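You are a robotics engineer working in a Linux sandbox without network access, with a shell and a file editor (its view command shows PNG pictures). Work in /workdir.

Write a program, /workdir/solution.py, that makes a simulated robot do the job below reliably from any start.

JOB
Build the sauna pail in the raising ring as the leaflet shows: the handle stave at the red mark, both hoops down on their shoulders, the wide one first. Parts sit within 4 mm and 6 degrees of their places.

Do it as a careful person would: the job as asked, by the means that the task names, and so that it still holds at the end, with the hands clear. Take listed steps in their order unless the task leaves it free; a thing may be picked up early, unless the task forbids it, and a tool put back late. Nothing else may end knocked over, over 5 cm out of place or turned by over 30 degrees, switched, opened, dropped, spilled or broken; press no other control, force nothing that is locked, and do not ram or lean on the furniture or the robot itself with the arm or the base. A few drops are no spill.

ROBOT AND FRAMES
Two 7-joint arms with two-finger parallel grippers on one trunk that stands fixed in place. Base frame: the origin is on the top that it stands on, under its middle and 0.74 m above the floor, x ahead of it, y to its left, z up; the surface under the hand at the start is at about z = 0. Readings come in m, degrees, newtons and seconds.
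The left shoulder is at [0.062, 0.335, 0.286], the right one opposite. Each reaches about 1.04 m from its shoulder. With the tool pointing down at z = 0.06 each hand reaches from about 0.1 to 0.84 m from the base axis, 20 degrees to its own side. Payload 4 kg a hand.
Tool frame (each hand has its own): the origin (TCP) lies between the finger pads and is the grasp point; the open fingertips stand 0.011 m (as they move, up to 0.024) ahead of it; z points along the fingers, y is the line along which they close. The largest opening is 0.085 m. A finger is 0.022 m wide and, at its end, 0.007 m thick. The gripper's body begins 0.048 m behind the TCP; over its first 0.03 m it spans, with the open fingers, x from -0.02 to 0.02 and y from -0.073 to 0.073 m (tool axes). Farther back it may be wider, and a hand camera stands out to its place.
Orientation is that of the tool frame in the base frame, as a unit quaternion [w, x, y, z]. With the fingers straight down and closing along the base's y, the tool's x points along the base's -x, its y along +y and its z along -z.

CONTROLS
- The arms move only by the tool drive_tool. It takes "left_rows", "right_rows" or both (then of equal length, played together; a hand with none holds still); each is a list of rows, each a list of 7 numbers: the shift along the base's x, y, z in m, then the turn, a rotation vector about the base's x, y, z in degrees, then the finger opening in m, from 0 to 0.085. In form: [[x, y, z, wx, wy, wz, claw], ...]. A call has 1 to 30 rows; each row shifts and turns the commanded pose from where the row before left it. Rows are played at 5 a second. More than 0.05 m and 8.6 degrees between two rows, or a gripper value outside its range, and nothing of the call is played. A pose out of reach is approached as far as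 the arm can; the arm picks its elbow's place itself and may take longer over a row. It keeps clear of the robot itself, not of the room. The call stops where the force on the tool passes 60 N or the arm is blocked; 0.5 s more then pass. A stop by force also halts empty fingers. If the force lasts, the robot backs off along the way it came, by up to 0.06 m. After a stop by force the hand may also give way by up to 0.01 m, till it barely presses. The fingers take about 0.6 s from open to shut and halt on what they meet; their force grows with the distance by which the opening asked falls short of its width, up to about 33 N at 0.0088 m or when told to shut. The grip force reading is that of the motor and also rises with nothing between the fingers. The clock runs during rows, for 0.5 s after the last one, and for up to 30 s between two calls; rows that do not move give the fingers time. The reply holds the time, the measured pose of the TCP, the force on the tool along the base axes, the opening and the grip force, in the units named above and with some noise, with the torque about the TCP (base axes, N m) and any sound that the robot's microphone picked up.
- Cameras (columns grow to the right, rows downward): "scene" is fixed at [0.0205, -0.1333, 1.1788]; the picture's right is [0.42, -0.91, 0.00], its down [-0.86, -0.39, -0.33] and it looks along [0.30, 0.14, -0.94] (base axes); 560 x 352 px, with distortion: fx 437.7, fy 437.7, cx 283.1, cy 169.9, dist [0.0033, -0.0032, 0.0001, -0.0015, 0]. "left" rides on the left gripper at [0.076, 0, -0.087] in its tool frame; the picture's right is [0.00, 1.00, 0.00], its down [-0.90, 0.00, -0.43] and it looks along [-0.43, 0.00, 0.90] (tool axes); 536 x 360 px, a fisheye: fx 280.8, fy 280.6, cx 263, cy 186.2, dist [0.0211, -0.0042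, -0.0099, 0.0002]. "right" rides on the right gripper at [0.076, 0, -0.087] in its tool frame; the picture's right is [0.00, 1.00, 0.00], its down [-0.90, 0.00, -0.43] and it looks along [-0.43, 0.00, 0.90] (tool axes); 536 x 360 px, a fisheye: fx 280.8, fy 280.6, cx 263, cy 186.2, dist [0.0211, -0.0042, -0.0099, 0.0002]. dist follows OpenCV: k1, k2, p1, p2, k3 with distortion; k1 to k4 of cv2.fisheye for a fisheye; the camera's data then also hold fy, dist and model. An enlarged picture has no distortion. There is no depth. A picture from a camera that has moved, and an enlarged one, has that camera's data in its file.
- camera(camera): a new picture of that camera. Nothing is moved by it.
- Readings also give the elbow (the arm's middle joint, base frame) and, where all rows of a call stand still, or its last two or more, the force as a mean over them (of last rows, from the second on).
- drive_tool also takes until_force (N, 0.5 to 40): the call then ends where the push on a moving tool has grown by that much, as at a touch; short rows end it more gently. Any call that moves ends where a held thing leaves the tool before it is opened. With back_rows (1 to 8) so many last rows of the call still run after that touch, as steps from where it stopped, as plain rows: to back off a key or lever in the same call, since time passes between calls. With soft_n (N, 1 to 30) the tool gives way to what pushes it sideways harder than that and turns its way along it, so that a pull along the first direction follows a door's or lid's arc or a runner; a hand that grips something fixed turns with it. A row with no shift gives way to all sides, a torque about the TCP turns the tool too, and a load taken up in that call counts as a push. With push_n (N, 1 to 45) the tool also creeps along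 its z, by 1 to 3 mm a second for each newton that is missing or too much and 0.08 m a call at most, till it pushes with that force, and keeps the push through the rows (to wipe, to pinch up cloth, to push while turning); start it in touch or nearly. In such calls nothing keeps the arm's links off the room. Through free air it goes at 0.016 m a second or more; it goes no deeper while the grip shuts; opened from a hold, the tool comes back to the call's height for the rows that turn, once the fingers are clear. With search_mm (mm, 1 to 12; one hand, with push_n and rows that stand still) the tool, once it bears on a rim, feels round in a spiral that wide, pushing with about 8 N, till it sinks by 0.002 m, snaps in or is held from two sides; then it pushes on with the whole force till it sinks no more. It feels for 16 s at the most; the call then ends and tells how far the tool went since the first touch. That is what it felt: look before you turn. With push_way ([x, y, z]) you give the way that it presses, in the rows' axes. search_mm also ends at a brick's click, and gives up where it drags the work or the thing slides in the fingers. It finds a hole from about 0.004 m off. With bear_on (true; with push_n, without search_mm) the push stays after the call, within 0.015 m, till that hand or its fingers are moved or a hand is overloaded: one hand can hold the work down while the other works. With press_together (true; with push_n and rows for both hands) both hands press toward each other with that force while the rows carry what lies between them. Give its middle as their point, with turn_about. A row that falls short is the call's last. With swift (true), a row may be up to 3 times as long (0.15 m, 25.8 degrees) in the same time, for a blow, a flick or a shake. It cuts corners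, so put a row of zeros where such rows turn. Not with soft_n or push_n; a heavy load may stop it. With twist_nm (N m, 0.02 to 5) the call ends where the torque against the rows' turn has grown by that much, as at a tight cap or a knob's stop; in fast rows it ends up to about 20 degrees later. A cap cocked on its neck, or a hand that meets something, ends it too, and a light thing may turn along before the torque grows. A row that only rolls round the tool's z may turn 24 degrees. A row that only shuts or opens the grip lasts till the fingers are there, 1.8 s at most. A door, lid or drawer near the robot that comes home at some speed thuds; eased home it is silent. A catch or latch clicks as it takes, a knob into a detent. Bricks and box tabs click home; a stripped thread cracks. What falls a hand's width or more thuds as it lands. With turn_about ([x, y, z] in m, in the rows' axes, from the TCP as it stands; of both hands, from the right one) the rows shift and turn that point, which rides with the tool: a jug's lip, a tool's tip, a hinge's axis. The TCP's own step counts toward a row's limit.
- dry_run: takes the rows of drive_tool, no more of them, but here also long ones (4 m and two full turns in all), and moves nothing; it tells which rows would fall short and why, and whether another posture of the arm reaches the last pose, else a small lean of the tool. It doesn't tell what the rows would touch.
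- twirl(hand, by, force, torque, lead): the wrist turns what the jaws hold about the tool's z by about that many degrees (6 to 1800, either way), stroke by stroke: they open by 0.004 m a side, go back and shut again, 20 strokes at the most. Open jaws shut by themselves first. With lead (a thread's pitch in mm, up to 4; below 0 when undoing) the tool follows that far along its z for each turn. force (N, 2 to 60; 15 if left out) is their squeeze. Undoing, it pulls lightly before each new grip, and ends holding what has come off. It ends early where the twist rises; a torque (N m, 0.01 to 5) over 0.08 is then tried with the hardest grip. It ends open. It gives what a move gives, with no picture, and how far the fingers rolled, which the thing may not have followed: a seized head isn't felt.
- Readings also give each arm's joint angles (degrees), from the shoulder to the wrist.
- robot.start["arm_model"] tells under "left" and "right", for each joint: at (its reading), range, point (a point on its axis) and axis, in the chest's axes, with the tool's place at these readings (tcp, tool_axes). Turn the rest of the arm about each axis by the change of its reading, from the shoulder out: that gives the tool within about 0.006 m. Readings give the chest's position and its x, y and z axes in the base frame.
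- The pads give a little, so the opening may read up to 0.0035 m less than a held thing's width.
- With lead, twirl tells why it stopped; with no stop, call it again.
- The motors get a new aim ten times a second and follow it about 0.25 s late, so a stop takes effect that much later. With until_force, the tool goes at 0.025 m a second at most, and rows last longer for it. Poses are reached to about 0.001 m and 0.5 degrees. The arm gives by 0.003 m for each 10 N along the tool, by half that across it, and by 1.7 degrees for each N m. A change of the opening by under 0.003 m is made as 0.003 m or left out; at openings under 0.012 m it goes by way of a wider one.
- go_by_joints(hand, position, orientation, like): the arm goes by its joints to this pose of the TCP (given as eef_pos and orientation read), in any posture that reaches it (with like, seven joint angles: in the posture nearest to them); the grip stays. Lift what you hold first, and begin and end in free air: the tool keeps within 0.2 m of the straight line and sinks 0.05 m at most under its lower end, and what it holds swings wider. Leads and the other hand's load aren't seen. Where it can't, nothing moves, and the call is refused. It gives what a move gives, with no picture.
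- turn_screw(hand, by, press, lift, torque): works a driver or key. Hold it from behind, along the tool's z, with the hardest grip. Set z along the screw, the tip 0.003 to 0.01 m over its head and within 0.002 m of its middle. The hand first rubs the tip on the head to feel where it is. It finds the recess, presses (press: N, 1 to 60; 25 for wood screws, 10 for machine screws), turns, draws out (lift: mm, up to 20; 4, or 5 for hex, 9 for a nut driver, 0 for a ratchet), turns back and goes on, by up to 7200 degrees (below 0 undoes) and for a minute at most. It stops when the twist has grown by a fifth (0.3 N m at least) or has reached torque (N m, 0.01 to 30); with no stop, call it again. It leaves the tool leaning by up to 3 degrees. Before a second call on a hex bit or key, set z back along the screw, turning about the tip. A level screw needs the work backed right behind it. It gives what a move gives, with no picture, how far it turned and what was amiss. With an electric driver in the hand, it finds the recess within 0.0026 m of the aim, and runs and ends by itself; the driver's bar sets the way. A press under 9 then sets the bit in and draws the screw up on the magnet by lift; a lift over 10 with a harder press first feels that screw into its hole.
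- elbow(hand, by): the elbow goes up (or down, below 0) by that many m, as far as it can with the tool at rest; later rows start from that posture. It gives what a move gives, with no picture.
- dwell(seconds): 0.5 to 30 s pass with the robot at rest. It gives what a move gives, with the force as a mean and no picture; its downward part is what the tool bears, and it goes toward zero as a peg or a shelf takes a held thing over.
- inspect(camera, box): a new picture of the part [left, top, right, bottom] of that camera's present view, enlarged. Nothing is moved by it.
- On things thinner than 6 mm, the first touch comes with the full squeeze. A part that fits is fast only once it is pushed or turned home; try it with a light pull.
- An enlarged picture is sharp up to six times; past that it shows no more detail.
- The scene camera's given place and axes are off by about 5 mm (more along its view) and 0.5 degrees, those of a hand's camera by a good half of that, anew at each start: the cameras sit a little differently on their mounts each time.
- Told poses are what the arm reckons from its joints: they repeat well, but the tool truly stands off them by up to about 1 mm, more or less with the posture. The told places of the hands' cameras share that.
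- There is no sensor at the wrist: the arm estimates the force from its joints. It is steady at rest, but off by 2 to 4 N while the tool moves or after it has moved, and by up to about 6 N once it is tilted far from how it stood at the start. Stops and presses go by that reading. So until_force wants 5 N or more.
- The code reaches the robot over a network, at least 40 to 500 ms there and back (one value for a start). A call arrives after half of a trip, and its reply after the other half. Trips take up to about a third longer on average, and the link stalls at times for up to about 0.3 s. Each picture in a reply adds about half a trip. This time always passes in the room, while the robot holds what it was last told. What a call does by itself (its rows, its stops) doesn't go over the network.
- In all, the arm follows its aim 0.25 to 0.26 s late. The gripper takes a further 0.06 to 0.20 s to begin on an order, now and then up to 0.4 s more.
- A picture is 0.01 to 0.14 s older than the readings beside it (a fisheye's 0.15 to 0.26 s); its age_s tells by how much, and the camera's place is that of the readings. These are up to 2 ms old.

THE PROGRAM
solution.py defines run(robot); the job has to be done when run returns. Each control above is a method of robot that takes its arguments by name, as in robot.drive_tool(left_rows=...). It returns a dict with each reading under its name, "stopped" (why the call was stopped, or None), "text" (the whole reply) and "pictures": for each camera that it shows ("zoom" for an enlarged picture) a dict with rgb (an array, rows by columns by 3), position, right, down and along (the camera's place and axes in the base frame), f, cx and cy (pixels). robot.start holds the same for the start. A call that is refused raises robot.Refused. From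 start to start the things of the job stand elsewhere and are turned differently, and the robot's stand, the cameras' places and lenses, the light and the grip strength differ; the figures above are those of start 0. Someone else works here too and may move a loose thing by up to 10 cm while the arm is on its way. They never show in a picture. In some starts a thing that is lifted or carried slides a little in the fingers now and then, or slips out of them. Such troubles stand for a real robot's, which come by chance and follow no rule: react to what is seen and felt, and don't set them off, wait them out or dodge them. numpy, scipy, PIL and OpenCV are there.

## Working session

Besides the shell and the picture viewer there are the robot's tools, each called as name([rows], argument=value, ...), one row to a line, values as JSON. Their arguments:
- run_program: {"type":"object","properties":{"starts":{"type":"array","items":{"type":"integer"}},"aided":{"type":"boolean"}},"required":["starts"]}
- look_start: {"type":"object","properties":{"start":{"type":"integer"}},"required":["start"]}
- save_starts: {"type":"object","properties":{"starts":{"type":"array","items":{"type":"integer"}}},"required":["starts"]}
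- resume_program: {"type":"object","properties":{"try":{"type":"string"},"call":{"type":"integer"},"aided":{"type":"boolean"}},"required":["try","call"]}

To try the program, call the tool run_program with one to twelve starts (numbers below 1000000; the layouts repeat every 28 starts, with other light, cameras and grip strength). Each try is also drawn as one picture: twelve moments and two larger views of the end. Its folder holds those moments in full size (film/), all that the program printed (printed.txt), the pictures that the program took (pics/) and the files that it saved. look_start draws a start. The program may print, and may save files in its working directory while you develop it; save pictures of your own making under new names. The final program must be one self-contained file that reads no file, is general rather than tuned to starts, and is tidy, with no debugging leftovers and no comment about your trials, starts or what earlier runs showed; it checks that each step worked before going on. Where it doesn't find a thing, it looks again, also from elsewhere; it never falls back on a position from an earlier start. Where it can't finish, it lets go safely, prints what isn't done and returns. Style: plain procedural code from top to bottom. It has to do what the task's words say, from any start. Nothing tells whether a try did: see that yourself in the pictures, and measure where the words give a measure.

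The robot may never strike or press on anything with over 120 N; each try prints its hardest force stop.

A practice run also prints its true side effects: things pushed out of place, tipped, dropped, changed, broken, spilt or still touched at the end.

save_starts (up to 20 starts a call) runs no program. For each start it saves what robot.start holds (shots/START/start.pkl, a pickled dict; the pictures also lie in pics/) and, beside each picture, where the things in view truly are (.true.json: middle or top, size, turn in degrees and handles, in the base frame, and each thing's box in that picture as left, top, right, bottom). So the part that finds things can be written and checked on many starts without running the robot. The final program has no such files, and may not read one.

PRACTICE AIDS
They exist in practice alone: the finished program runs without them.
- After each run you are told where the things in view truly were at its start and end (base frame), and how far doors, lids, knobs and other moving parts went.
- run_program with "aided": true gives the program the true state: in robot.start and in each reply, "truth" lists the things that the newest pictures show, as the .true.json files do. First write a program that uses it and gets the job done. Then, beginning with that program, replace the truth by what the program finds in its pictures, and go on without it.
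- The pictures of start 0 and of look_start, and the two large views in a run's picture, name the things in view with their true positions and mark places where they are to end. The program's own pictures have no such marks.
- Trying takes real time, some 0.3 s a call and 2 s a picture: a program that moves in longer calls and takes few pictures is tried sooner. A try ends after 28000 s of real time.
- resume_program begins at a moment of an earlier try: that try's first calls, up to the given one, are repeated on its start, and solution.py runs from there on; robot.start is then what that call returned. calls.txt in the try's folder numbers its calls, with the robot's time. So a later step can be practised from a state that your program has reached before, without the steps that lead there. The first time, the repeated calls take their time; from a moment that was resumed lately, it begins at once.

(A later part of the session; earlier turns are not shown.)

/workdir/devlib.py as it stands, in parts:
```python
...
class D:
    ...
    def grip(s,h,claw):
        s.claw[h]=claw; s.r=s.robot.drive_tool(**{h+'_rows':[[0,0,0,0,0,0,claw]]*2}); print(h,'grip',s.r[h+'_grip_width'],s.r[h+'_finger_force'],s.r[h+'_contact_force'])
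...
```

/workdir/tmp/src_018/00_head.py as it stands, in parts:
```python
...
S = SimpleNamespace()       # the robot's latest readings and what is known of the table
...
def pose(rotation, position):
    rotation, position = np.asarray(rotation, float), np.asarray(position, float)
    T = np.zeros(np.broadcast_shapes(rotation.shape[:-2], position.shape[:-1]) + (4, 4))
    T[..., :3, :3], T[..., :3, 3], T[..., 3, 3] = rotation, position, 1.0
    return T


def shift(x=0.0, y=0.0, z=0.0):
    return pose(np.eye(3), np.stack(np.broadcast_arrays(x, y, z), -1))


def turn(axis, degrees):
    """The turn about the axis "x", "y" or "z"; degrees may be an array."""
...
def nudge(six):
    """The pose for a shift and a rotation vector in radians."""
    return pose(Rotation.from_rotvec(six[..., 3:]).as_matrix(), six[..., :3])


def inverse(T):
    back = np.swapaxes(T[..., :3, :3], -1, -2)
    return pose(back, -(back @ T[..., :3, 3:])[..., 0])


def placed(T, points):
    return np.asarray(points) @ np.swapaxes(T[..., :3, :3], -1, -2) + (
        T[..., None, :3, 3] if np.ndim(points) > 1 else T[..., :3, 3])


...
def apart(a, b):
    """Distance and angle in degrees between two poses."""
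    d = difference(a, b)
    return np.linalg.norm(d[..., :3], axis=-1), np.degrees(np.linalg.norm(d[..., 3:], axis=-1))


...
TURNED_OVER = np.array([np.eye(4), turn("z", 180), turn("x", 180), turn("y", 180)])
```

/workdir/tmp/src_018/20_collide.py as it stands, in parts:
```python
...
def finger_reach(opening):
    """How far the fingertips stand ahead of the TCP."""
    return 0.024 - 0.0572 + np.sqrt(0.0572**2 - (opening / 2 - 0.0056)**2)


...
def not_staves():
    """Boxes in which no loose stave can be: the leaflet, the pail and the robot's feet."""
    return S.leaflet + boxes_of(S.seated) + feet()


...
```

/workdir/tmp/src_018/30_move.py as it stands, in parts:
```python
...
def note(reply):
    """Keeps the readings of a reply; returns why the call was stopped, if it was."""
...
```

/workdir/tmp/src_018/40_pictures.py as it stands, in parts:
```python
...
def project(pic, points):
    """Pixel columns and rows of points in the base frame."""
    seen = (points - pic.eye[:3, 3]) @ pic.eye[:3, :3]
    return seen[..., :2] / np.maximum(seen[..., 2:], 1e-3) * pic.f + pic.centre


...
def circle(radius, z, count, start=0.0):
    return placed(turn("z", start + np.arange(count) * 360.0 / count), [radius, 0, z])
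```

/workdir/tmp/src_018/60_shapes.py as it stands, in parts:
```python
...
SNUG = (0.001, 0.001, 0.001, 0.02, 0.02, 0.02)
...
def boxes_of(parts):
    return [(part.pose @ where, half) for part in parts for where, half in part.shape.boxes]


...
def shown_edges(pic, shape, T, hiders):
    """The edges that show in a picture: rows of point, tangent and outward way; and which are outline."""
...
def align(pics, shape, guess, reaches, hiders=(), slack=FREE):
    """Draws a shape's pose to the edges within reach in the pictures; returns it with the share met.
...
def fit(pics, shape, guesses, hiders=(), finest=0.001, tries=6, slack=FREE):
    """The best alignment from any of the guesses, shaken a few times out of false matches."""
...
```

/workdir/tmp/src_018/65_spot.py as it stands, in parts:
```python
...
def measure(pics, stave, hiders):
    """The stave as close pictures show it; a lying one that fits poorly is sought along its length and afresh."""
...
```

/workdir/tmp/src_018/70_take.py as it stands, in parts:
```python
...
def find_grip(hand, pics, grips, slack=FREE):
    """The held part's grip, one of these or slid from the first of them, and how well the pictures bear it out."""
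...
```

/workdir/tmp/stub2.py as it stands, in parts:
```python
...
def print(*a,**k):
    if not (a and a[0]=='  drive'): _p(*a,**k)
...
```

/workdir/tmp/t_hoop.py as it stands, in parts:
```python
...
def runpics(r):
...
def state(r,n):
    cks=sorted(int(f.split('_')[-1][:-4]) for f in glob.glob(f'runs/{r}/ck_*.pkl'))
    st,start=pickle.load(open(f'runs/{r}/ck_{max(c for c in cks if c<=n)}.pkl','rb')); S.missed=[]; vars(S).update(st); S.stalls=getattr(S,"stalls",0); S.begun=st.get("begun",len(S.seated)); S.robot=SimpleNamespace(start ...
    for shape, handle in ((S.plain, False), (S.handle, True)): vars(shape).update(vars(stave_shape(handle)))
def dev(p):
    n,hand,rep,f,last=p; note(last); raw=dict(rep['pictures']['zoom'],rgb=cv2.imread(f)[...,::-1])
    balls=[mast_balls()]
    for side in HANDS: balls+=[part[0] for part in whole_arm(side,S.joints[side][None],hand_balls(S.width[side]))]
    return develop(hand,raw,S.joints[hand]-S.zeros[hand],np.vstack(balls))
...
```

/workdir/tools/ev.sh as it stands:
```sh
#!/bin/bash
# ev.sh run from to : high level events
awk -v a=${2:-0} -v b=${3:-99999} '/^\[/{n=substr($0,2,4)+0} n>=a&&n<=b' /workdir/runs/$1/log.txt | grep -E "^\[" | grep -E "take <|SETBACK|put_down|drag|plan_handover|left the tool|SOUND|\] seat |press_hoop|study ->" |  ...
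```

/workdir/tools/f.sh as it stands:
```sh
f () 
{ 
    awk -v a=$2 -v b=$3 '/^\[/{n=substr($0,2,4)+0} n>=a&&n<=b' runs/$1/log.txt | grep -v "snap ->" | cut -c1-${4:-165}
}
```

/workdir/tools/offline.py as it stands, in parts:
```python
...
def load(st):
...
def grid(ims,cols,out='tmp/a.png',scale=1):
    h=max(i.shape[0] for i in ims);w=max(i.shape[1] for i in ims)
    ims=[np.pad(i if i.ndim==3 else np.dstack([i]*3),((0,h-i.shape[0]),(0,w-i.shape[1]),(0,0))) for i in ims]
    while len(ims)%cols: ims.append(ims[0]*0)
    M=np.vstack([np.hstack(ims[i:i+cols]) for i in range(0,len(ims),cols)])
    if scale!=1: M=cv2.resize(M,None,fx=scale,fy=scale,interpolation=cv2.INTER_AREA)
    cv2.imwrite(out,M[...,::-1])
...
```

```bash
cd /workdir; tools/ev.sh 018_start153 0 2000 140 | awk '!/\] seat /' | head -90
```

```text
[ 44 190.3] study -> <handle [0.202 0.562 0.031] z0.01> 0.75 (7.1s)
[ 44 190.3] take <handle [0.202 0.562 0.031] z0.01> <plan left open 0.056 cost -0.9 > 
[ 51 216.7] drive l [ 0. 0. 115.8] [0. 0. 0.] claw 0.0 {'until_force': 25} F [1.5, -1.0, 2.4] w 0.0 LEFT TOOL
[ 51 221.2] !!SETBACK in take the left hand did not lift its part
[ 73 316.2] study -> <handle [0.2 0.536 0.03 ] z0.02> 0.67 (8.2s)
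[ 73 316.2] take <handle [0.2 0.536 0.03 ] z0.02> <plan left open 0.050 cost 0.2 > 
[ 80 348.3] plan_handover -> True (0.4s)
[ 170 560.8] study -> <stave [0.235 0.496 0.064] z0.99> 0.75 (3.1s)
[ 170 560.8] take <stave [0.235 0.496 0.064] z0.99> <plan left open 0.023 cost 1.2 > 
[ 177 588.0] plan_handover -> False (0.2s)
[ 177 588.0] put_down left
[ 213 737.0] study -> <stave [ 0.236 -0.097 0.064] z1.00> 0.66 (4.3s)
[ 213 737.0] take <stave [ 0.236 -0.097 0.064] z1.00> <plan right open 0.026 cost 2.3 direct> 
[ 239 820.2] study -> <stave [0.235 0.453 0.064] z1.00> 0.62 (4.0s)
[ 239 820.2] take <stave [0.235 0.453 0.064] z1.00> <plan left open 0.026 cost 2.2 direct> 
[ 267 897.4] study -> <stave [0.387 0.276 0.019] z-0.03> 0.63 (2.8s)
[ 267 897.4] take <stave [0.387 0.276 0.019] z-0.03> <plan left open 0.035 cost 1.3 > 
[ 276 934.1] plan_handover -> True (0.4s)
[ 328 1071.2] study -> <stave [0.31 0.017 0.007] z-0.02> 0.79 (2.8s)
[ 328 1071.2] take <stave [0.31 0.017 0.007] z-0.02> <plan left open 0.060 cost 0.9 > 
[ 335 1097.0] plan_handover -> True (0.5s)
[ 348 1132.5] go_by_joints STOPPED LEFT TOOL
[ 348 1132.5] SOUND ['heard: thud']
[ 442 1372.3] study -> <stave [0.091 0.093 0.006] z-0.00> 0.69 (1.6s)
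[ 442 1372.3] take <stave [0.091 0.093 0.006] z-0.00> <plan left open 0.061 cost 1.7 > 
[ 449 1397.0] plan_handover -> True (0.4s)
[ 481 1485.3] study -> <stave [0.141 0.44 0.008] z-0.03> 0.75 (3.1s)
[ 481 1485.3] take <stave [0.141 0.44 0.008] z-0.03> <plan left open 0.061 cost 5.0 > 
[ 488 1520.1] plan_handover -> True (0.4s)
[ 520 1618.5] study -> <stave [0.027 0.484 0.007] z-0.02> 0.85 (2.5s)
[ 520 1618.5] take <stave [0.027 0.484 0.007] z-0.02> <plan left open 0.061 cost 2.1 > 
[ 527 1645.7] plan_handover -> True (0.4s)
[ 564 1761.3] study -> <stave [ 0.169 -0.163 0.007] z-0.03> 0.79 (1.9s)
[ 564 1761.3] take <stave [ 0.169 -0.163 0.007] z-0.03> <plan left open 0.043 cost 8.1 > 
[ 571 1785.8] plan_handover -> True (0.5s)
[ 601 1867.4] study -> <stave [ 0.359 -0.206 0.007] z-0.02> 0.77 (2.4s)
[ 601 1867.4] take <stave [ 0.359 -0.206 0.007] z-0.02> <plan right open 0.053 cost 1.1 > 
[ 608 1898.8] plan_handover -> True (0.3s)
[ 640 1998.8] study -> <stave [ 0.097 -0.057 0.007] z-0.03> 0.84 (2.8s)
[ 640 1998.8] take <stave [ 0.097 -0.057 0.007] z-0.03> <plan left open 0.059 cost 4.9 > 
[ 647 2023.7] plan_handover -> False (2.0s)
[ 647 2023.7] put_down left
[ 711 2170.4] study -> <stave [0.361 0.072 0.007] z-0.02> 0.76 (3.3s)
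[ 711 2170.4] take <stave [0.361 0.072 0.007] z-0.02> <plan left open 0.060 cost 1.3 > 
[ 718 2197.9] plan_handover -> True (0.4s)
[ 748 2281.5] study -> <stave [0.208 0.318 0.007] z-0.02> 0.69 (2.2s)
[ 748 2281.5] drag ns
[ 784 2428.4] study -> <stave [0.325 0.333 0.006] z-0.01> 0.77 (2.8s)
[ 784 2428.4] take <stave [0.325 0.333 0.006] z-0.01> <plan left open 0.059 cost 0.5 > 
[ 791 2459.6] plan_handover -> True (0.2s)
[ 864 2594.8] take <part [0.374 0.538 0.01 ] z1.00> <plan left open 0.026 cost -1.4 > 
[ 907 2715.3] take <part [ 0.379 -0.109 0.006] z1.00> <plan right open 0.026 cost 0.2 > 
```

```bash
cd /workdir; grep -n "SETBACK" runs/018_start50/log.txt | cut -c1-140;  tools/ev.sh 018_start50 0 2000 140 | head -50
```

```text
319:[ 313  969.5]   !!SETBACK in hand_over the right hand did not get hold of the stave's top
384:[ 370 1168.1]   !!SETBACK in hand_over the left hand did not get hold of the stave's top
[ 39 164.9] study -> <handle [0.237 0.44 0.007] z-0.01> 0.74 (5.7s)
[ 39 164.9] take <handle [0.237 0.44 0.007] z-0.01> <plan left open 0.050 cost 1.3 > 
[ 46 191.7] plan_handover -> True (0.4s)
[ 57 224.6] seat right
[ 76 275.4] study -> <stave [0.286 0.346 0.065] z1.00> 0.74 (2.2s)
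[ 76 275.4] take <stave [0.286 0.346 0.065] z1.00> <plan right open 0.026 cost 4.8 direct> 
[ 84 298.1] seat right
[ 103 353.8] study -> <stave [0.285 0.296 0.064] z1.00> 0.69 (3.1s)
[ 103 353.8] take <stave [0.285 0.296 0.064] z1.00> <plan left open 0.026 cost 1.7 direct> 
[ 110 373.4] seat left
[ 131 434.8] study -> <stave [ 0.232 -0.198 0.058] z1.00> 0.64 (2.1s)
[ 131 434.8] take <stave [ 0.232 -0.198 0.058] z1.00> <plan right open 0.026 cost 2.3 direct> 
[ 138 456.1] seat right
[ 157 512.2] study -> <stave [ 0.285 -0.25 0.064] z1.00> 0.61 (1.9s)
[ 157 512.2] take <stave [ 0.285 -0.25 0.064] z1.00> <plan right open 0.026 cost 1.6 direct> 
[ 164 530.7] seat right
[ 183 580.6] study -> <stave [0.285 0.208 0.065] z1.00> 0.64 (2.5s)
[ 183 580.6] take <stave [0.285 0.208 0.065] z1.00> <plan left open 0.026 cost 2.2 direct> 
[ 190 601.9] seat left
[ 209 652.0] study -> <stave [0.396 0.136 0.007] z-0.02> 0.70 (2.3s)
[ 209 652.0] take <stave [0.396 0.136 0.007] z-0.02> <plan left open 0.060 cost 0.5 > 
[ 216 677.1] plan_handover -> True (0.4s)
[ 232 710.0] seat right
[ 252 779.0] study -> <stave [ 0.261 -0.384 0.03 ] z-0.00> 0.69 (2.6s)
[ 252 779.0] take <stave [ 0.261 -0.384 0.03 ] z-0.00> <plan right open 0.061 cost 1.7 > 
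[ 259 814.0] plan_handover -> True (0.6s)
[ 274 844.6] seat left
[ 295 912.2] study -> <stave [0.326 0.278 0.028] z0.37> 0.83 (2.2s)
[ 295 912.2] take <stave [0.326 0.278 0.028] z0.37> <plan left open 0.061 cost -0.1 > 
[ 302 940.3] plan_handover -> True (0.4s)
[ 313 969.5] !!SETBACK in hand_over the right hand did not get hold of the stave's top
[ 314 970.6] put_down left
[ 345 1098.2] study -> <stave [ 0.417 -0.121 0.006] z-0.01> 0.65 (3.1s)
[ 345 1098.2] take <stave [ 0.417 -0.121 0.006] z-0.01> <plan right open 0.059 cost 0.7 > 
[ 352 1124.0] plan_handover -> True (0.5s)
[ 360 1143.7] plan_handover -> True (0.5s)
[ 370 1168.1] !!SETBACK in hand_over the left hand did not get hold of the stave's top
[ 371 1169.2] put_down right
[ 410 1331.5] study -> <stave [0.406 0.149 0.007] z-0.02> 0.78 (2.9s)
[ 410 1331.5] take <stave [0.406 0.149 0.007] z-0.02> <plan left open 0.060 cost 0.2 > 
[ 419 1367.3] plan_handover -> True (0.4s)
[ 434 1402.0] seat right
[ 457 1464.2] study -> <stave [ 0.098 -0.151 0.007] z-0.02> 0.84 (2.6s)
[ 457 1464.2] take <stave [ 0.098 -0.151 0.007] z-0.02> <plan left open 0.060 cost 2.0 > 
[ 464 1490.3] plan_handover -> True (0.3s)
[ 474 1521.7] seat right
[ 500 1600.2] study -> <stave [ 0.219 -0.488 0.008] z-0.01> 0.59 (3.2s)
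[ 500 1600.2] take <stave [ 0.219 -0.488 0.008] z-0.01> <plan right open 0.060 cost 0.9 > 
[ 507 1627.4] plan_handover -> True (0.3s)
[ 518 1652.7] seat left
```

```bash
cd /workdir; . tools/f.sh; f 018_start50 302 314 150; echo; f 018_start50 352 371 150; cat tmp/pv.py; ls runs/018_start50/pics | sed -n 1,3p
```

```text
[ 302  934.1]   drive l [  0.    0.  138.1] [0. 0. 0.] claw 0.0 {'until_force': 25} F [-1.2, 0.4, -3.5] w 0.0425 
[ 302  940.3] hand_over left
[ 302  940.3]   plan_handover -> True (0.4s)
[ 305  948.6]   drive r [0. 0. 0.] [0. 0. 0.] claw 0.036  F [-0.6, 0.1, 1.6] w 0.0355 
[ 308  956.1]   check_grip left [pic,pic] array
[ 308  956.1]   check_grip -> 7.3 mm 9.1 deg  (0.8s)
[ 309  956.1]   drive r [ 17.   31.  -15.1] [-0.8  8.6  2.5] claw 0.036 {'until_force': 15} F [-2.7, 2.4, 4.6] w 0.0355 
[ 310  960.3]   drive r [  1.1  30.2 -25.8] [ 0.1 -0.1 -0.1] claw 0.036 {'until_force': 10} F [-0.8, 1.1, 3.3] w 0.0355 
[ 311  962.6]   drive r [0. 0. 0.] [0. 0. 0.] claw 0.0  F [-2.0, -0.7, 3.3] w 0.0 
[ 312  964.1]   drive r [0. 0. 0.] [0. 0. 0.] claw 0.036  F [-1.6, -1.0, 3.2] w 0.036 
[ 313  965.6]   drive r [ -1.2 -61.3  51.4] [0. 0. 0.] claw 0.036 {'until_force': 20} F [-1.6, 0.5, 2.2] w 0.036 
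[ 313  969.5]   !!SETBACK in hand_over the right hand did not get hold of the stave's top
[ 313  969.5] free_hands
[ 314  969.5]   drive l [0. 0. 0.] [0. 0. 0.] claw 0.0  F [3.6, -0.4, -1.1] w 0.042 
[ 314  970.6]   put_down left

[ 352 1117.5]   drive r [  0.    0.  141.9] [0. 0. 0.] claw 0.0 {'until_force': 25} F [-3.4, 0.7, 1.4] w 0.0408 
[ 352 1124.0] hand_over right
[ 352 1124.0]   plan_handover -> True (0.5s)
[ 356 1136.2]   drive l [0. 0. 0.] [0. 0. 0.] claw 0.036  F [0.8, 0.1, -0.1] w 0.0365 
[ 359 1139.7]   check_grip right [pic,pic] array
[ 359 1139.7]   check_grip -> 14.5 mm 171.4 deg  (0.8s)
[ 360 1143.7]   plan_handover -> True (0.5s)
[ 362 1146.4]   drive l [0. 0. 0.] [0. 0. 0.] claw 0.036  F [-0.1, 0.1, -1.1] w 0.0365 
[ 365 1153.9]   check_grip right [pic,pic] array
[ 365 1153.9]   check_grip -> 0.9 mm 4.1 deg  (0.9s)
[ 366 1153.9]   drive l [ -3.8 -25.3 -31.4] [1.2 2.8 3. ] claw 0.036 {'until_force': 15} F [2.2, 0.1, -1.6] w 0.0365 
[ 367 1158.5]   drive l [ -5.7 -22.1 -31.7] [ 0.  -0.2  0.2] claw 0.036 {'until_force': 10} F [1.0, -1.2, -0.3] w 0.0365 
[ 368 1160.8]   drive l [0. 0. 0.] [0. 0. 0.] claw 0.0  F [1.2, -0.4, -0.2] w 0.0 
[ 369 1162.3]   drive l [0. 0. 0.] [0. 0. 0.] claw 0.036  F [1.0, -0.4, 0.0] w 0.036 
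[ 370 1164.2]   drive l [10.2 45.6 64.9] [0. 0. 0.] claw 0.036 {'until_force': 20} F [1.9, -1.8, -1.1] w 0.036 
[ 370 1168.1]   !!SETBACK in hand_over the left hand did not get hold of the stave's top
[ 370 1168.1] free_hands
[ 371 1168.1]   drive r [0. 0. 0.] [0. 0. 0.] claw 0.0  F [-2.1, 2.1, 2.8] w 0.0408 
[ 371 1169.2]   put_down right
exec(open('tmp/t_hoop.py').read())
import re
# pv.py COLS run:n ... : the two pictures before call n
ims=[]
for spec in sys.argv[2:]:
    r,n=spec.split(':')
    for p in [q for q in runpics(r) if q[0]<=int(n)][-2:]:
        im=cv2.imread(p[3])[...,::-1].copy(); im=cv2.resize(im,(400,400*im.shape[0]//im.shape[1])); cv2.putText(im,'%s %d %s'%(r[-3:],p[0],p[1][0]),(5,20),0,0.6,(0,255,255),2); ims.append(im)
grid(ims,int(sys.argv[1]))
000_left.json
000_left.png
000_right.json
```

```bash
cd /workdir; . tools/f.sh; f 018_start153 80 170 150 | grep -v "stands -> True" | head -90
```

```text
[  80  342.7]   drive l [  0.    0.  116.8] [0. 0. 0.] claw 0.0 {'until_force': 25} F [0.4, 1.3, -0.2] w 0.0324 
[  80  348.3] hand_over left
[  80  348.3]   plan_handover -> True (0.4s)
[  84  356.5]   drive r [0. 0. 0.] [0. 0. 0.] claw 0.036  F [-0.4, 1.9, -1.2] w 0.0364 
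[  87  365.2]   check_grip left [pic,pic] array
[  87  365.2]   check_grip -> 1.4 mm 0.7 deg  (0.1s)
[  88  365.2]   drive r [  9.8  18.  -35.4] [ 0.7  0.2 -0.3] claw 0.036 {'until_force': 15} F [0.4, -2.4, -1.1] w 0.0364 
[  89  369.6]   drive r [  9.7  17.3 -34.6] [ 0.1 -0.   0. ] claw 0.036 {'until_force': 10} F [-1.0, -0.7, -0.7] w 0.0364 
[  90  372.1]   drive r [0. 0. 0.] [0. 0. 0.] claw 0.0  F [-0.6, -1.5, -0.9] w 0.0092 
[  91  373.8]   drive l [0. 0. 0.] [0. 0. 0.] claw 0.0524  F [1.9, 0.3, 3.5] w 0.052 
[  92  375.2]   drive l [-8.6 52.5 45.5] [0. 0. 0.] claw 0.0524 {'until_force': 20} F [-0.4, -0.4, 0.5] w 0.052 
[  92  378.8] seat right
[  98  393.7]   check_grip right [pic,pic] array [0.0000,0.0100,0.0100,0.3000]
[  98  393.7]   check_grip -> 4.9 mm 1.1 deg  (0.1s)
[  99  393.7]   drive r [  -0.1    2.5 -102.7] [0.  1.  0.5] claw 0.0 {'until_force': 10} F [0.3, -0.1, -0.3] w 0.0092 
[ 100  401.5]   drive r [-14.3   0.   -4.2] [-0.3 -0.1 -0. ] claw 0.0 {'until_force': 10} F [0.6, 0.5, -0.9] w 0.0092 
[ 101  403.1]   drive r [ -0.    0.2 -32.6] [-0.   0.3 -0.2] claw 0.0 {'until_force': 10} F [0.1, -1.8, 1.8] w 0.0092 
[ 102  405.9]   drive r [0. 0. 0.] [0. 0. 0.] claw 0.026  F [-0.4, -1.4, -1.2] w 0.0264 
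[ 103  407.4]   drive r [-1.9 -0.  40. ] [0. 0. 0.] claw 0.026 {'until_force': 20} F [0.7, -1.3, -2.1] w 0.0264 
[ 104  410.0]   drive r [ 0.  0. 50.] [0. 0. 0.] claw 0.026  F [-1.7, 0.6, -1.0] w 0.0264 
[ 106  411.5]   stands -> False  (0.0s)
[ 106  411.5] free_hands
[ 106  411.5] check_pail
[ 109  419.1]   REFUSED go_by_joints it found no way there; nothing moved
[ 111  421.4]   REFUSED go_by_joints it found no way there; nothing moved
[ 113  423.4]   REFUSED go_by_joints it found no way there; nothing moved
[ 114  423.4]   REFUSED go_by_joints it found no way there; nothing moved
[ 116  425.3]   REFUSED go_by_joints it found no way there; nothing moved
[ 118  427.3]   REFUSED go_by_joints it found no way there; nothing moved
[ 120  429.1]   REFUSED go_by_joints it found no way there; nothing moved
[ 122  430.6]   REFUSED go_by_joints it found no way there; nothing moved
[ 123  430.6]   REFUSED go_by_joints it found no way there; nothing moved
[ 125  432.4]   REFUSED go_by_joints it found no way there; nothing moved
[ 126  432.4]   REFUSED go_by_joints it found no way there; nothing moved
[ 127  432.4]   REFUSED go_by_joints it found no way there; nothing moved
[ 128  432.4]   REFUSED go_by_joints it found no way there; nothing moved
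[ 129  432.4]   REFUSED go_by_joints it found no way there; nothing moved
[ 130  432.4]   REFUSED go_by_joints it found no way there; nothing moved
[ 132  436.2]   REFUSED go_by_joints it found no way there; nothing moved
[ 133  436.2]   REFUSED go_by_joints it found no way there; nothing moved
[ 135  438.1]   REFUSED go_by_joints it found no way there; nothing moved
[ 136  438.1]   REFUSED go_by_joints it found no way there; nothing moved
[ 138  440.0]   REFUSED go_by_joints it found no way there; nothing moved
[ 139  440.0]   REFUSED go_by_joints it found no way there; nothing moved
[ 140  440.0]   REFUSED go_by_joints it found no way there; nothing moved
[ 141  440.0]   REFUSED go_by_joints it found no way there; nothing moved
[ 142  440.0]   REFUSED go_by_joints it found no way there; nothing moved
[ 143  440.0]   REFUSED go_by_joints it found no way there; nothing moved
[ 149  455.9] survey
[ 165  514.4] survey -> 
      <stave [0.027 0.484 0.008] z-0.02> 0.78 
      <stave [0.208 0.318 0.006] z-0.01> 0.75 
      <stave [0.141 0.44  0.007] z-0.02> 0.73 
      <stave [0.235 0.497 0.065] z0.99> 0.63 
      <stave [ 0.361 -0.206  0.007] z-0.01> 0.61 
      <stave [0.308 0.017 0.008] z-0.05> 0.58 
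      <stave [ 0.236 -0.096  0.065] z1.00> 0.55 
      <stave [0.235 0.455 0.064] z1.00> 0.53 
      <stave [ 0.169 -0.163  0.008] z-0.02> 0.52 
      <stave [ 0.096 -0.056  0.007] z-0.01> 0.45 
      <part [0.374 0.538 0.013] z1.00> 0.00 
      <part [ 0.38  -0.109  0.008] z1.00> 0.00 
      <part [ 0.235  0.481 -0.   ] z1.00> 0.34 
      <part [ 0.236 -0.099 -0.   ] z1.00> 0.49  (22.6s)
[ 165  514.4] CHECKPOINT seated 1 hoops 0
[ 165  514.4] next_stave -> [<stave [0.235 0.497 0.065] z0.99>,<plan left open 0.023 cost 1.7 >] (5.0s)
[ 165  514.4] study left <stave [0.235 0.497 0.065] z0.99>
[ 170  560.8] study -> <stave [0.235 0.496 0.064] z0.99> 0.75  (3.1s)
[ 170  560.8] take <stave [0.235 0.496 0.064] z0.99> <plan left open 0.023 cost 1.2 > [pic,pic]
```

```bash
cd /workdir; python3 tmp/pv.py 3 018_start50:308 018_start50:359 018_start50:365; cat tmp/t_hoop.py | head -50
```

```text
exec(open('tools/offline.py').read())
def runpics(r):
    C=pickle.load(open(f'runs/{r}/calls.pkl','rb')); files=sorted(glob.glob(f'runs/{r}/pics/*_zoom.png'),key=lambda f:int(f.split('/')[-1].split('_')[0]))
    old=int(r[:3])<10; n=0; out=[]; k=0; last=C[0][2]
    for name,kw,rep in C[1:]:
        if isinstance(rep,str): n+=not old; continue
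        n+=1
        if name=='inspect': out.append((n,kw['camera'],rep,files[k],last)); k+=1
        else: last=rep
    return out
def state(r,n):
    cks=sorted(int(f.split('_')[-1][:-4]) for f in glob.glob(f'runs/{r}/ck_*.pkl'))
    st,start=pickle.load(open(f'runs/{r}/ck_{max(c for c in cks if c<=n)}.pkl','rb')); S.missed=[]; vars(S).update(st); S.stalls=getattr(S,"stalls",0); S.begun=st.get("begun",len(S.seated)); S.robot=SimpleNamespace(start=start)
    for shape, handle in ((S.plain, False), (S.handle, True)): vars(shape).update(vars(stave_shape(handle)))
def dev(p):
    n,hand,rep,f,last=p; note(last); raw=dict(rep['pictures']['zoom'],rgb=cv2.imread(f)[...,::-1])
    balls=[mast_balls()]
    for side in HANDS: balls+=[part[0] for part in whole_arm(side,S.joints[side][None],hand_balls(S.width[side]))]
    return develop(hand,raw,S.joints[hand]-S.zeros[hand],np.vstack(balls))
if __name__=='__main__' and sys.argv[0].endswith('t_hoop.py'):
  log=print
  for r in ('009_start0','009_start9'):
    P=runpics(r); state(r,P[-1][0]); pics=[dev(p) for p in P[-2:]]
    for use in (pics[:1],):
      pail_views=lambda t:use*2
      for k in (0,1):
        t0=time.time()
        try: T=find_on_pail(S.hoops[k],GROOVE_FLOOR+SHOULDERS[k]); print(r,k,T[2,3],np.degrees(np.arccos(T[2,2])),rim(S.hoops[k],T,-1)[:,2].max(),time.time()-t0)
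        except Setback as e: print(e)
    P=[p for p in P if p[0]>0]; pics=[dev(p) for p in P[-9:-7]]
```

View /workdir/tmp/a.png

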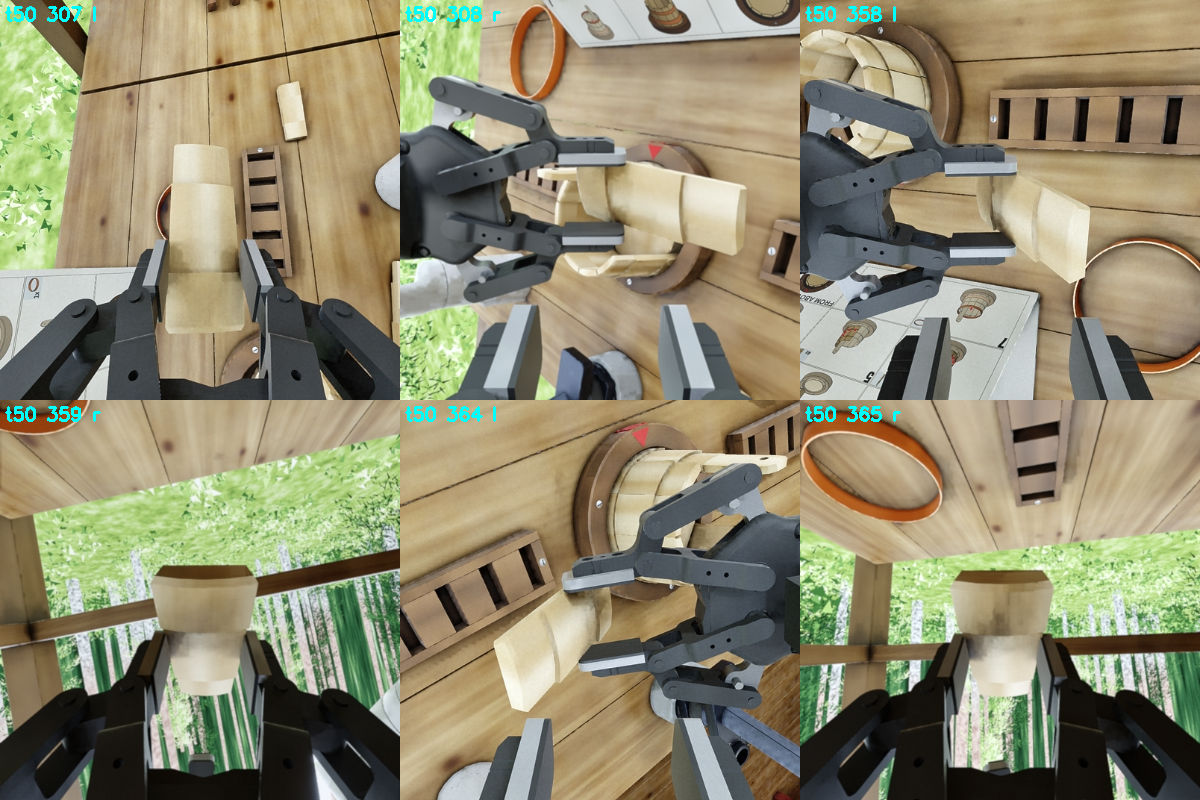

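```bash
cd /workdir; cat tools/offline.py; cat > tmp/t_ho.py <<'E'
exec(open('tmp/t_hoop.py').read())
r='018_start50'; P=runpics(r); C=pickle.load(open(f'runs/{r}/calls.pkl','rb'))
ims=[]
def draw(pic,f,shape,T,col,im=None):
    if im is None: im=cv2.imread(f)[...,::-1].copy()
    e,_=shown_edges(pic,shape,T,[])
    for p in project(pic,placed(T,e[:,0])): cv2.circle(im,(int(p[0]),int(p[1])),1,col,-1)
    return im
for study_n,shut,chk,hand,at in ((295,301,308,'left',[0.326,0.278]),(345,351,359,'right',[0.417,-0.121])):
    state(r,study_n)
    pics=[dev(p) for p in P if p[0]<=study_n][-2:] if 0 else [dev(p) for p in [q for q in P if q[0]<=study_n][-2:]]
    st=min(S.loose,key=lambda s:np.linalg.norm(s.pose[:2,3]-at))
    seen=measure(pics,st,not_staves()+boxes_of([o for o in S.loose if o is not st]))
    note(C[shut][2]); seen.grip=inverse(S.tool[hand])@seen.pose; S.held[hand]=seen
    two=[q for q in P if q[0]<=chk][-2:]; pics=[dev(p) for p in two]
    print(seen.share, seen.pose[:3,3], seen.grip.round(3))
    for k in range(4):
        g,share=find_grip(hand,pics,seen.grip@TURNED_OVER)
        print(' ',share,apart(seen.grip,g),[round(align([p],seen.shape,S.tool[hand]@g,(0.002,0.0015),(),SNUG)[1],2) for p in pics], g[:3,3].round(3), g[:3,2].round(2))
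    for p,pic in zip(two,pics):
        im=draw(pic,p[3],seen.shape,S.tool[hand]@seen.grip,(0,0,255)); im=draw(pic,p[3],seen.shape,S.tool[hand]@g,(255,0,0),im); ims.append(cv2.resize(im,(500,500)))
grid(ims,2)
E
OMP_NUM_THREADS=1 python3 tmp/t_ho.py
```

```text
import pickle,glob,sys,os
os.chdir('/workdir')
for f in sorted(glob.glob('src/*.py')): exec(compile(open(f).read(),f,'exec'))
np.set_printoptions(precision=4,suppress=True,linewidth=170)
def load(st):
    D=pickle.load(open(f'data/{st}.pkl','rb'))
    S.robot=SimpleNamespace(start=D['start']); S.mount_error={h:np.eye(4) for h in HANDS}; S.random=np.random.default_rng(0)
    S.zeros={h:np.zeros(7) for h in HANDS}; S.tool={};S.joints={};S.width={};S.force={}
    S.arms={h:arm_model(h) for h in HANDS}; note(D['start'])
    c=f'data/{st}.cal'; dv=lambda l:develop(l['hand'],l['raw'],l['joints'][l['hand']],l['balls'])
    if os.path.exists(c): S.ring,S.mount_error,S.zeros=pickle.load(open(c,'rb'))
    else:
        pics=[dv(l) for l in D['log'] if l['tag'] in('ring','survey')]; t0=time.time()
        S.ring=spot_ring(pics[0]); print('cal',st,round(calibrate(pics)*1000,2),S.ring[:2,3],heading(S.ring).round(2),round(time.time()-t0,1)); pickle.dump((S.ring,S.mount_error,S.zeros),open(c,'wb'))
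    P={}
    for l in D['log']: P.setdefault(l['tag'],[]).append(dv(l))
    return P,D['truth']
def show(pic,mask=True):
    im=np.clip(pic.rgb*170,0,255).astype(np.uint8)
    if mask: im[pic.robot<9]=(im[pic.robot<9]*[0.6,0.6,1]+[0,0,0]).astype(np.uint8)
    return np.ascontiguousarray(im)
def grid(ims,cols,out='tmp/a.png',scale=1):
    h=max(i.shape[0] for i in ims);w=max(i.shape[1] for i in ims)
    ims=[np.pad(i if i.ndim==3 else np.dstack([i]*3),((0,h-i.shape[0]),(0,w-i.shape[1]),(0,0))) for i in ims]
    while len(ims)%cols: ims.append(ims[0]*0)
    M=np.vstack([np.hstack(ims[i:i+cols]) for i in range(0,len(ims),cols)])
    if scale!=1: M=cv2.resize(M,None,fx=scale,fy=scale,interpolation=cv2.INTER_AREA)
    cv2.imwrite(out,M[...,::-1])
STARTS=[0,1,2,4,5,7,9,10,12,13]
def overlay(pic,items,scale=1,hiders=()):
    im=show(pic,False)
    if scale!=1: im=cv2.resize(im,None,fx=scale,fy=scale,interpolation=cv2.INTER_CUBIC)
    for shape,T in items:
        e,o=shown_edges(pic,shape,T,hiders)
        for uv,oo in zip((project(pic,placed(T,e[:,0]))+0.5)*scale-0.5,o):
            cv2.circle(im,tuple(np.round(uv).astype(int)),1 if scale>1 else 0,(0,0,255) if oo else (255,0,0),-1)
    return im
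def crop(im,pic,point,half,scale=1):
    c=(project(pic,np.asarray(point))*scale).astype(int); im=np.pad(im,((half,half),(half,half),(0,0)))
    c=np.clip(c,0,im.shape[0]-2*half)
    return im[c[1]:c[1]+2*half,c[0]:c[0]+2*half]
def log(*a): pass
0.8269741646609007 [0.3257 0.2777 0.0281] [[-0.002  0.003  1.     0.024]
 [-0.     1.    -0.003  0.   ]
 [-1.    -0.    -0.002  0.011]
 [ 0.     0.     0.     1.   ]]
  0.6973062766967502 (np.float64(0.029949585270474716), np.float64(45.2727093887959)) [np.float64(0.7), np.float64(0.67)] [ 0.009 -0.     0.037] [ 0.72 -0.02  0.7 ]
  0.6986039925847914 (np.float64(0.02991817657390211), np.float64(45.19691393080703)) [np.float64(0.7), np.float64(0.67)] [ 0.009 -0.     0.037] [ 0.72 -0.02  0.69]
  0.6968436910029984 (np.float64(0.029983951320908003), np.float64(45.277555073884734)) [np.float64(0.7), np.float64(0.67)] [ 0.009 -0.     0.037] [ 0.72 -0.02  0.69]
  0.4169414842667599 (np.float64(0.021726511045891305), np.float64(54.6718260525021)) [np.float64(0.42), np.float64(0.29)] [ 0.014 -0.002  0.029] [0.59 0.01 0.8 ]
0.6472690387541131 [ 0.4174 -0.1215  0.0062] [[ 0.007  0.007 -1.    -0.008]
 [ 0.    -1.    -0.007 -0.001]
 [-1.    -0.    -0.007  0.017]
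 [ 0.     0.     0.     1.   ]]
  0.5076334383559552 (np.float64(0.009299109721490794), np.float64(26.066924438100358)) [np.float64(0.33), np.float64(0.51)] [-0.003 -0.001  0.025] [-0.9   0.01  0.43]
  0.6307231840000931 (np.float64(0.010340471226070621), np.float64(21.77304377425333)) [np.float64(0.34), np.float64(0.63)] [-0.007 -0.001  0.027] [-0.93  0.01  0.36]
  0.635158147337217 (np.float64(0.01021239824459686), np.float64(21.67067724187936)) [np.float64(0.36), np.float64(0.64)] [-0.007 -0.001  0.027] [-0.93  0.02  0.36]
  0.6300582113803413 (np.float64(0.010294522323538946), np.float64(21.74087455234551)) [np.float64(0.34), np.float64(0.63)] [-0.007 -0.001  0.027] [-0.93  0.01  0.36]
```

View /workdir/tmp/a.png

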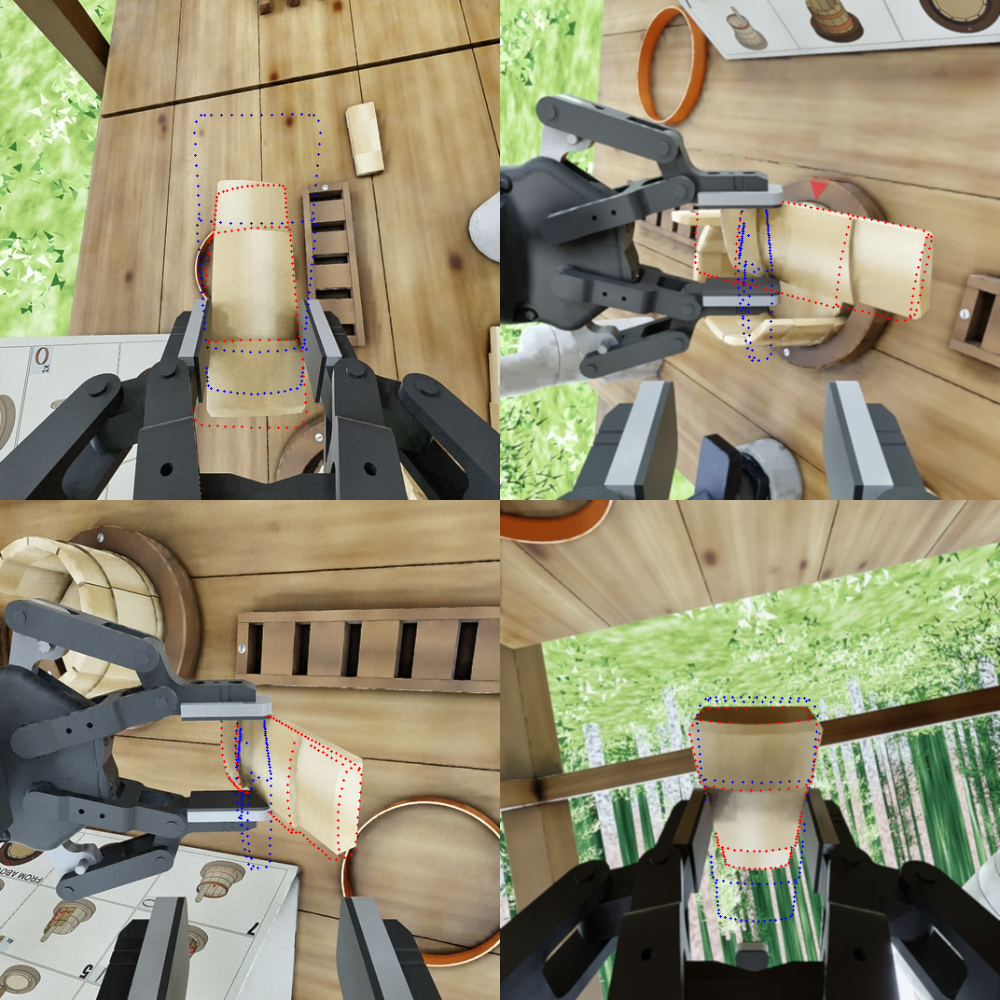

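```bash
cd /workdir; cat > tmp/t_ho2.py <<'E'
exec(open('tmp/t_hoop.py').read())
r='018_start50'; P=runpics(r); C=pickle.load(open(f'runs/{r}/calls.pkl','rb'))
cases=[]
for study_n,shut,chk,hand,at in ((295,301,308,'left',[0.326,0.278]),(345,351,359,'right',[0.417,-0.121]),(345,351,365,'right',[0.417,-0.121])):
    state(r,study_n)
    pics=[dev(p) for p in [q for q in P if q[0]<=study_n][-2:]]
    st=min(S.loose,key=lambda s:np.linalg.norm(s.pose[:2,3]-at))
    seen=measure(pics,st,not_staves()+boxes_of([o for o in S.loose if o is not st]))
    note(C[shut][2]); seen.grip=inverse(S.tool[hand])@seen.pose; S.held[hand]=seen
    two=[q for q in P if q[0]<=chk][-2:]; pics=[dev(p) for p in two]
    tool=S.tool[hand]; part=seen; grips=seen.grip@TURNED_OVER
    pads = tool @ shift(z=finger_reach(S.width[hand]) - 0.005)
    print('first',[round(fit(pics,part.shape,tool@grips,tries=4)[1],2) for k in range(4)])
    best=[]
    for k in range(6):
        sw=turn('y',S.random.uniform(-75,75,60)); sl=nudge(S.random.normal(0,[0.005,0,0.005,0,0,0.1],(60,6)))
        best.append(fit(pics,part.shape,pads@sw@inverse(pads)@tool@sl@grips[0]))
    T,s=max(best,key=lambda b:b[1]); print('brute',[round(b[1],2) for b in best],apart(seen.grip,inverse(tool)@T), (inverse(tool)@T)[:3,3].round(4),[round(align([p],seen.shape,T,(0.002,0.0015),(),SNUG)[1],2) for p in pics])
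    # where is the point of the stave that was between the pads
    was=placed(inverse(tool@seen.grip),pads[:3,3]); print(' pad point moved',placed(inverse(tool),placed(T,was))-placed(inverse(tool),pads[:3,3]))
    res=[]
    t0=time.time()
    for k in range(10):
        g,share=find_grip(hand,pics,grips); res.append(round(float(np.linalg.norm(placed(tool@g,[0,0,0.05])-placed(T,[0,0,0.05])))*1000))
    print(' top error mm',res,(time.time()-t0)/10)
E
OMP_NUM_THREADS=1 python3 tmp/t_ho2.py
```

```text
first [np.float64(0.24), np.float64(0.24), np.float64(0.23), np.float64(0.22)]
brute [np.float64(0.44), np.float64(0.41), np.float64(0.44), np.float64(0.44), np.float64(0.48), np.float64(0.38)] (np.float64(0.02978723309889863), np.float64(45.24759048396622)) [ 0.0095 -0.0003  0.0365] [np.float64(0.7), np.float64(0.67)]
 pad point moved [-0.0121 -0.001   0.0071]
 top error mm [80, 1, 5, 0, 1, 2, 4, 3, 73, 1] 0.7917523860931397
first [np.float64(0.27), np.float64(0.27), np.float64(0.3), np.float64(0.29)]
brute [np.float64(0.3), np.float64(0.33), np.float64(0.31), np.float64(0.38), np.float64(0.3), np.float64(0.38)] (np.float64(0.010296134829091407), np.float64(21.74933828420476)) [-0.0072 -0.0011  0.0269] [np.float64(0.34), np.float64(0.64)]
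 pad point moved [ 0.0006 -0.0002  0.0072]
 top error mm [36, 38, 18, 3, 39, 28, 32, 33, 35, 3] 0.7754733562469482
first [np.float64(0.29), np.float64(0.29), np.float64(0.29), np.float64(0.29)]
brute [np.float64(0.35), np.float64(0.4), np.float64(0.33), np.float64(0.34), np.float64(0.33), np.float64(0.49)] (np.float64(0.009056335600946718), np.float64(22.426333379395622)) [-0.0063  0.0018  0.0251] [np.float64(0.69), np.float64(0.42)]
 pad point moved [0.0014 0.0027 0.0052]
 top error mm [2, 33, 20, 0, 8, 31, 20, 12, 29, 0] 0.7876368284225463
```

```bash
cd /workdir; . tools/f.sh; f 018_start153 340 442 130 | grep -v "stands -> True" | awk '/REFUSED/{n++; next} {if(n){print "   ("n" refused)"; n=0} print}' | head -70; for r in runs/017_* runs/018_*; do echo -n "$(grep -c REFUSED $r/log.txt) "; done
```

```text
[ 341 1112.4]   check_grip left [pic,pic] array
[ 341 1112.4]   check_grip -> 1.3 mm 1.8 deg  (0.1s)
[ 342 1112.4]   drive r [ -5.9  28.1 -29.2] [-1.3  0.7 -1.2] claw 0.036 {'until_force': 15} F [-2.1, -1.3, 1.2] w 0.0356 
[ 343 1116.7]   drive r [ -5.6  24.6 -31.9] [ 0.1  0.1 -0.2] claw 0.036 {'until_force': 10} F [-2.1, -0.2, 0.9] w 0.0356 
[ 344 1119.3]   drive r [0. 0. 0.] [0. 0. 0.] claw 0.0  F [-2.0, -0.1, 1.1] w 0.0096 
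[ 345 1120.9]   drive l [0. 0. 0.] [0. 0. 0.] claw 0.062  F [2.0, 1.2, 0.5] w 0.062 
[ 346 1122.6]   drive l [11.1 53.8 43.3] [0. 0. 0.] claw 0.062 {'until_force': 20} F [-0.3, 0.8, -0.1] w 0.062 
[ 346 1126.5] seat right
[ 348 1132.5]   go_by_joints STOPPED stopped (right hand): the held thing left the tool; the commanded pose is now the measured on
[ 348 1132.5]   SOUND ['heard: thud']
[ 348 1138.6]   !!SETBACK in seat the right arm was stopped: stopped (right hand): the held thing left the tool; the commanded pos
[ 348 1138.6] free_hands
[ 349 1138.6]   drive r [0. 0. 0.] [0. 0. 0.] claw 0.0  F [-2.5, 0.8, 1.5] w 0.0 
[ 350 1139.8]   drive r [0. 0. 0.] [0. 0. 0.] claw 0.026  F [-2.4, 0.8, 1.5] w 0.026 
[ 350 1141.4] check_pail
   (25 refused)
[ 397 1188.9]   stands -> False  (0.0s)
[ 405 1210.5]   stands -> False  (0.0s)
[ 413 1242.4]   stands -> False  (0.1s)
[ 413 1242.4]   find_askew <stave [0.177 0.241 0.07 ] z1.00> [pic,pic,pic,pic]
[ 413 1242.4]   find_askew -> False 0.19  (2.7s)
[ 413 1242.4] survey
[ 437 1324.2] survey -> 
      <stave [0.141 0.44  0.007] z-0.02> 0.78 
      <stave [0.208 0.318 0.006] z-0.01> 0.77 
      <stave [0.027 0.484 0.007] z-0.03> 0.69 
      <stave [0.09  0.094 0.007] z-0.01> 0.62 
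      <stave [ 0.169 -0.162  0.007] z-0.03> 0.57 
      <stave [ 0.36  -0.206  0.006] z-0.00> 0.56 
      <stave [ 0.095 -0.056  0.008] z-0.01> 0.52 
      <part [0.374 0.538 0.013] z1.00> 0.00 
      <part [ 0.38  -0.109  0.008] z1.00> 0.00 
      <part [ 0.235  0.481 -0.   ] z1.00> 0.34 
      <part [ 0.236 -0.099 -0.   ] z1.00> 0.49  (23.9s)
[ 437 1324.2] CHECKPOINT seated 4 hoops 0
[ 437 1324.2] next_stave -> [<stave [0.09  0.094 0.007] z-0.01>,<plan left open 0.061 cost 2.3 >] (4.6s)
[ 437 1324.2] study left <stave [0.09  0.094 0.007] z-0.01>
[ 442 1372.3] study -> <stave [0.091 0.093 0.006] z-0.00> 0.69  (1.6s)
[ 442 1372.3] take <stave [0.091 0.093 0.006] z-0.00> <plan left open 0.061 cost 1.7 > [pic,pic]
1 4 0 5 3 4 1 3 3 1 3 1 31 105 3 0 1 3 2 4 1 0 6 3 
```

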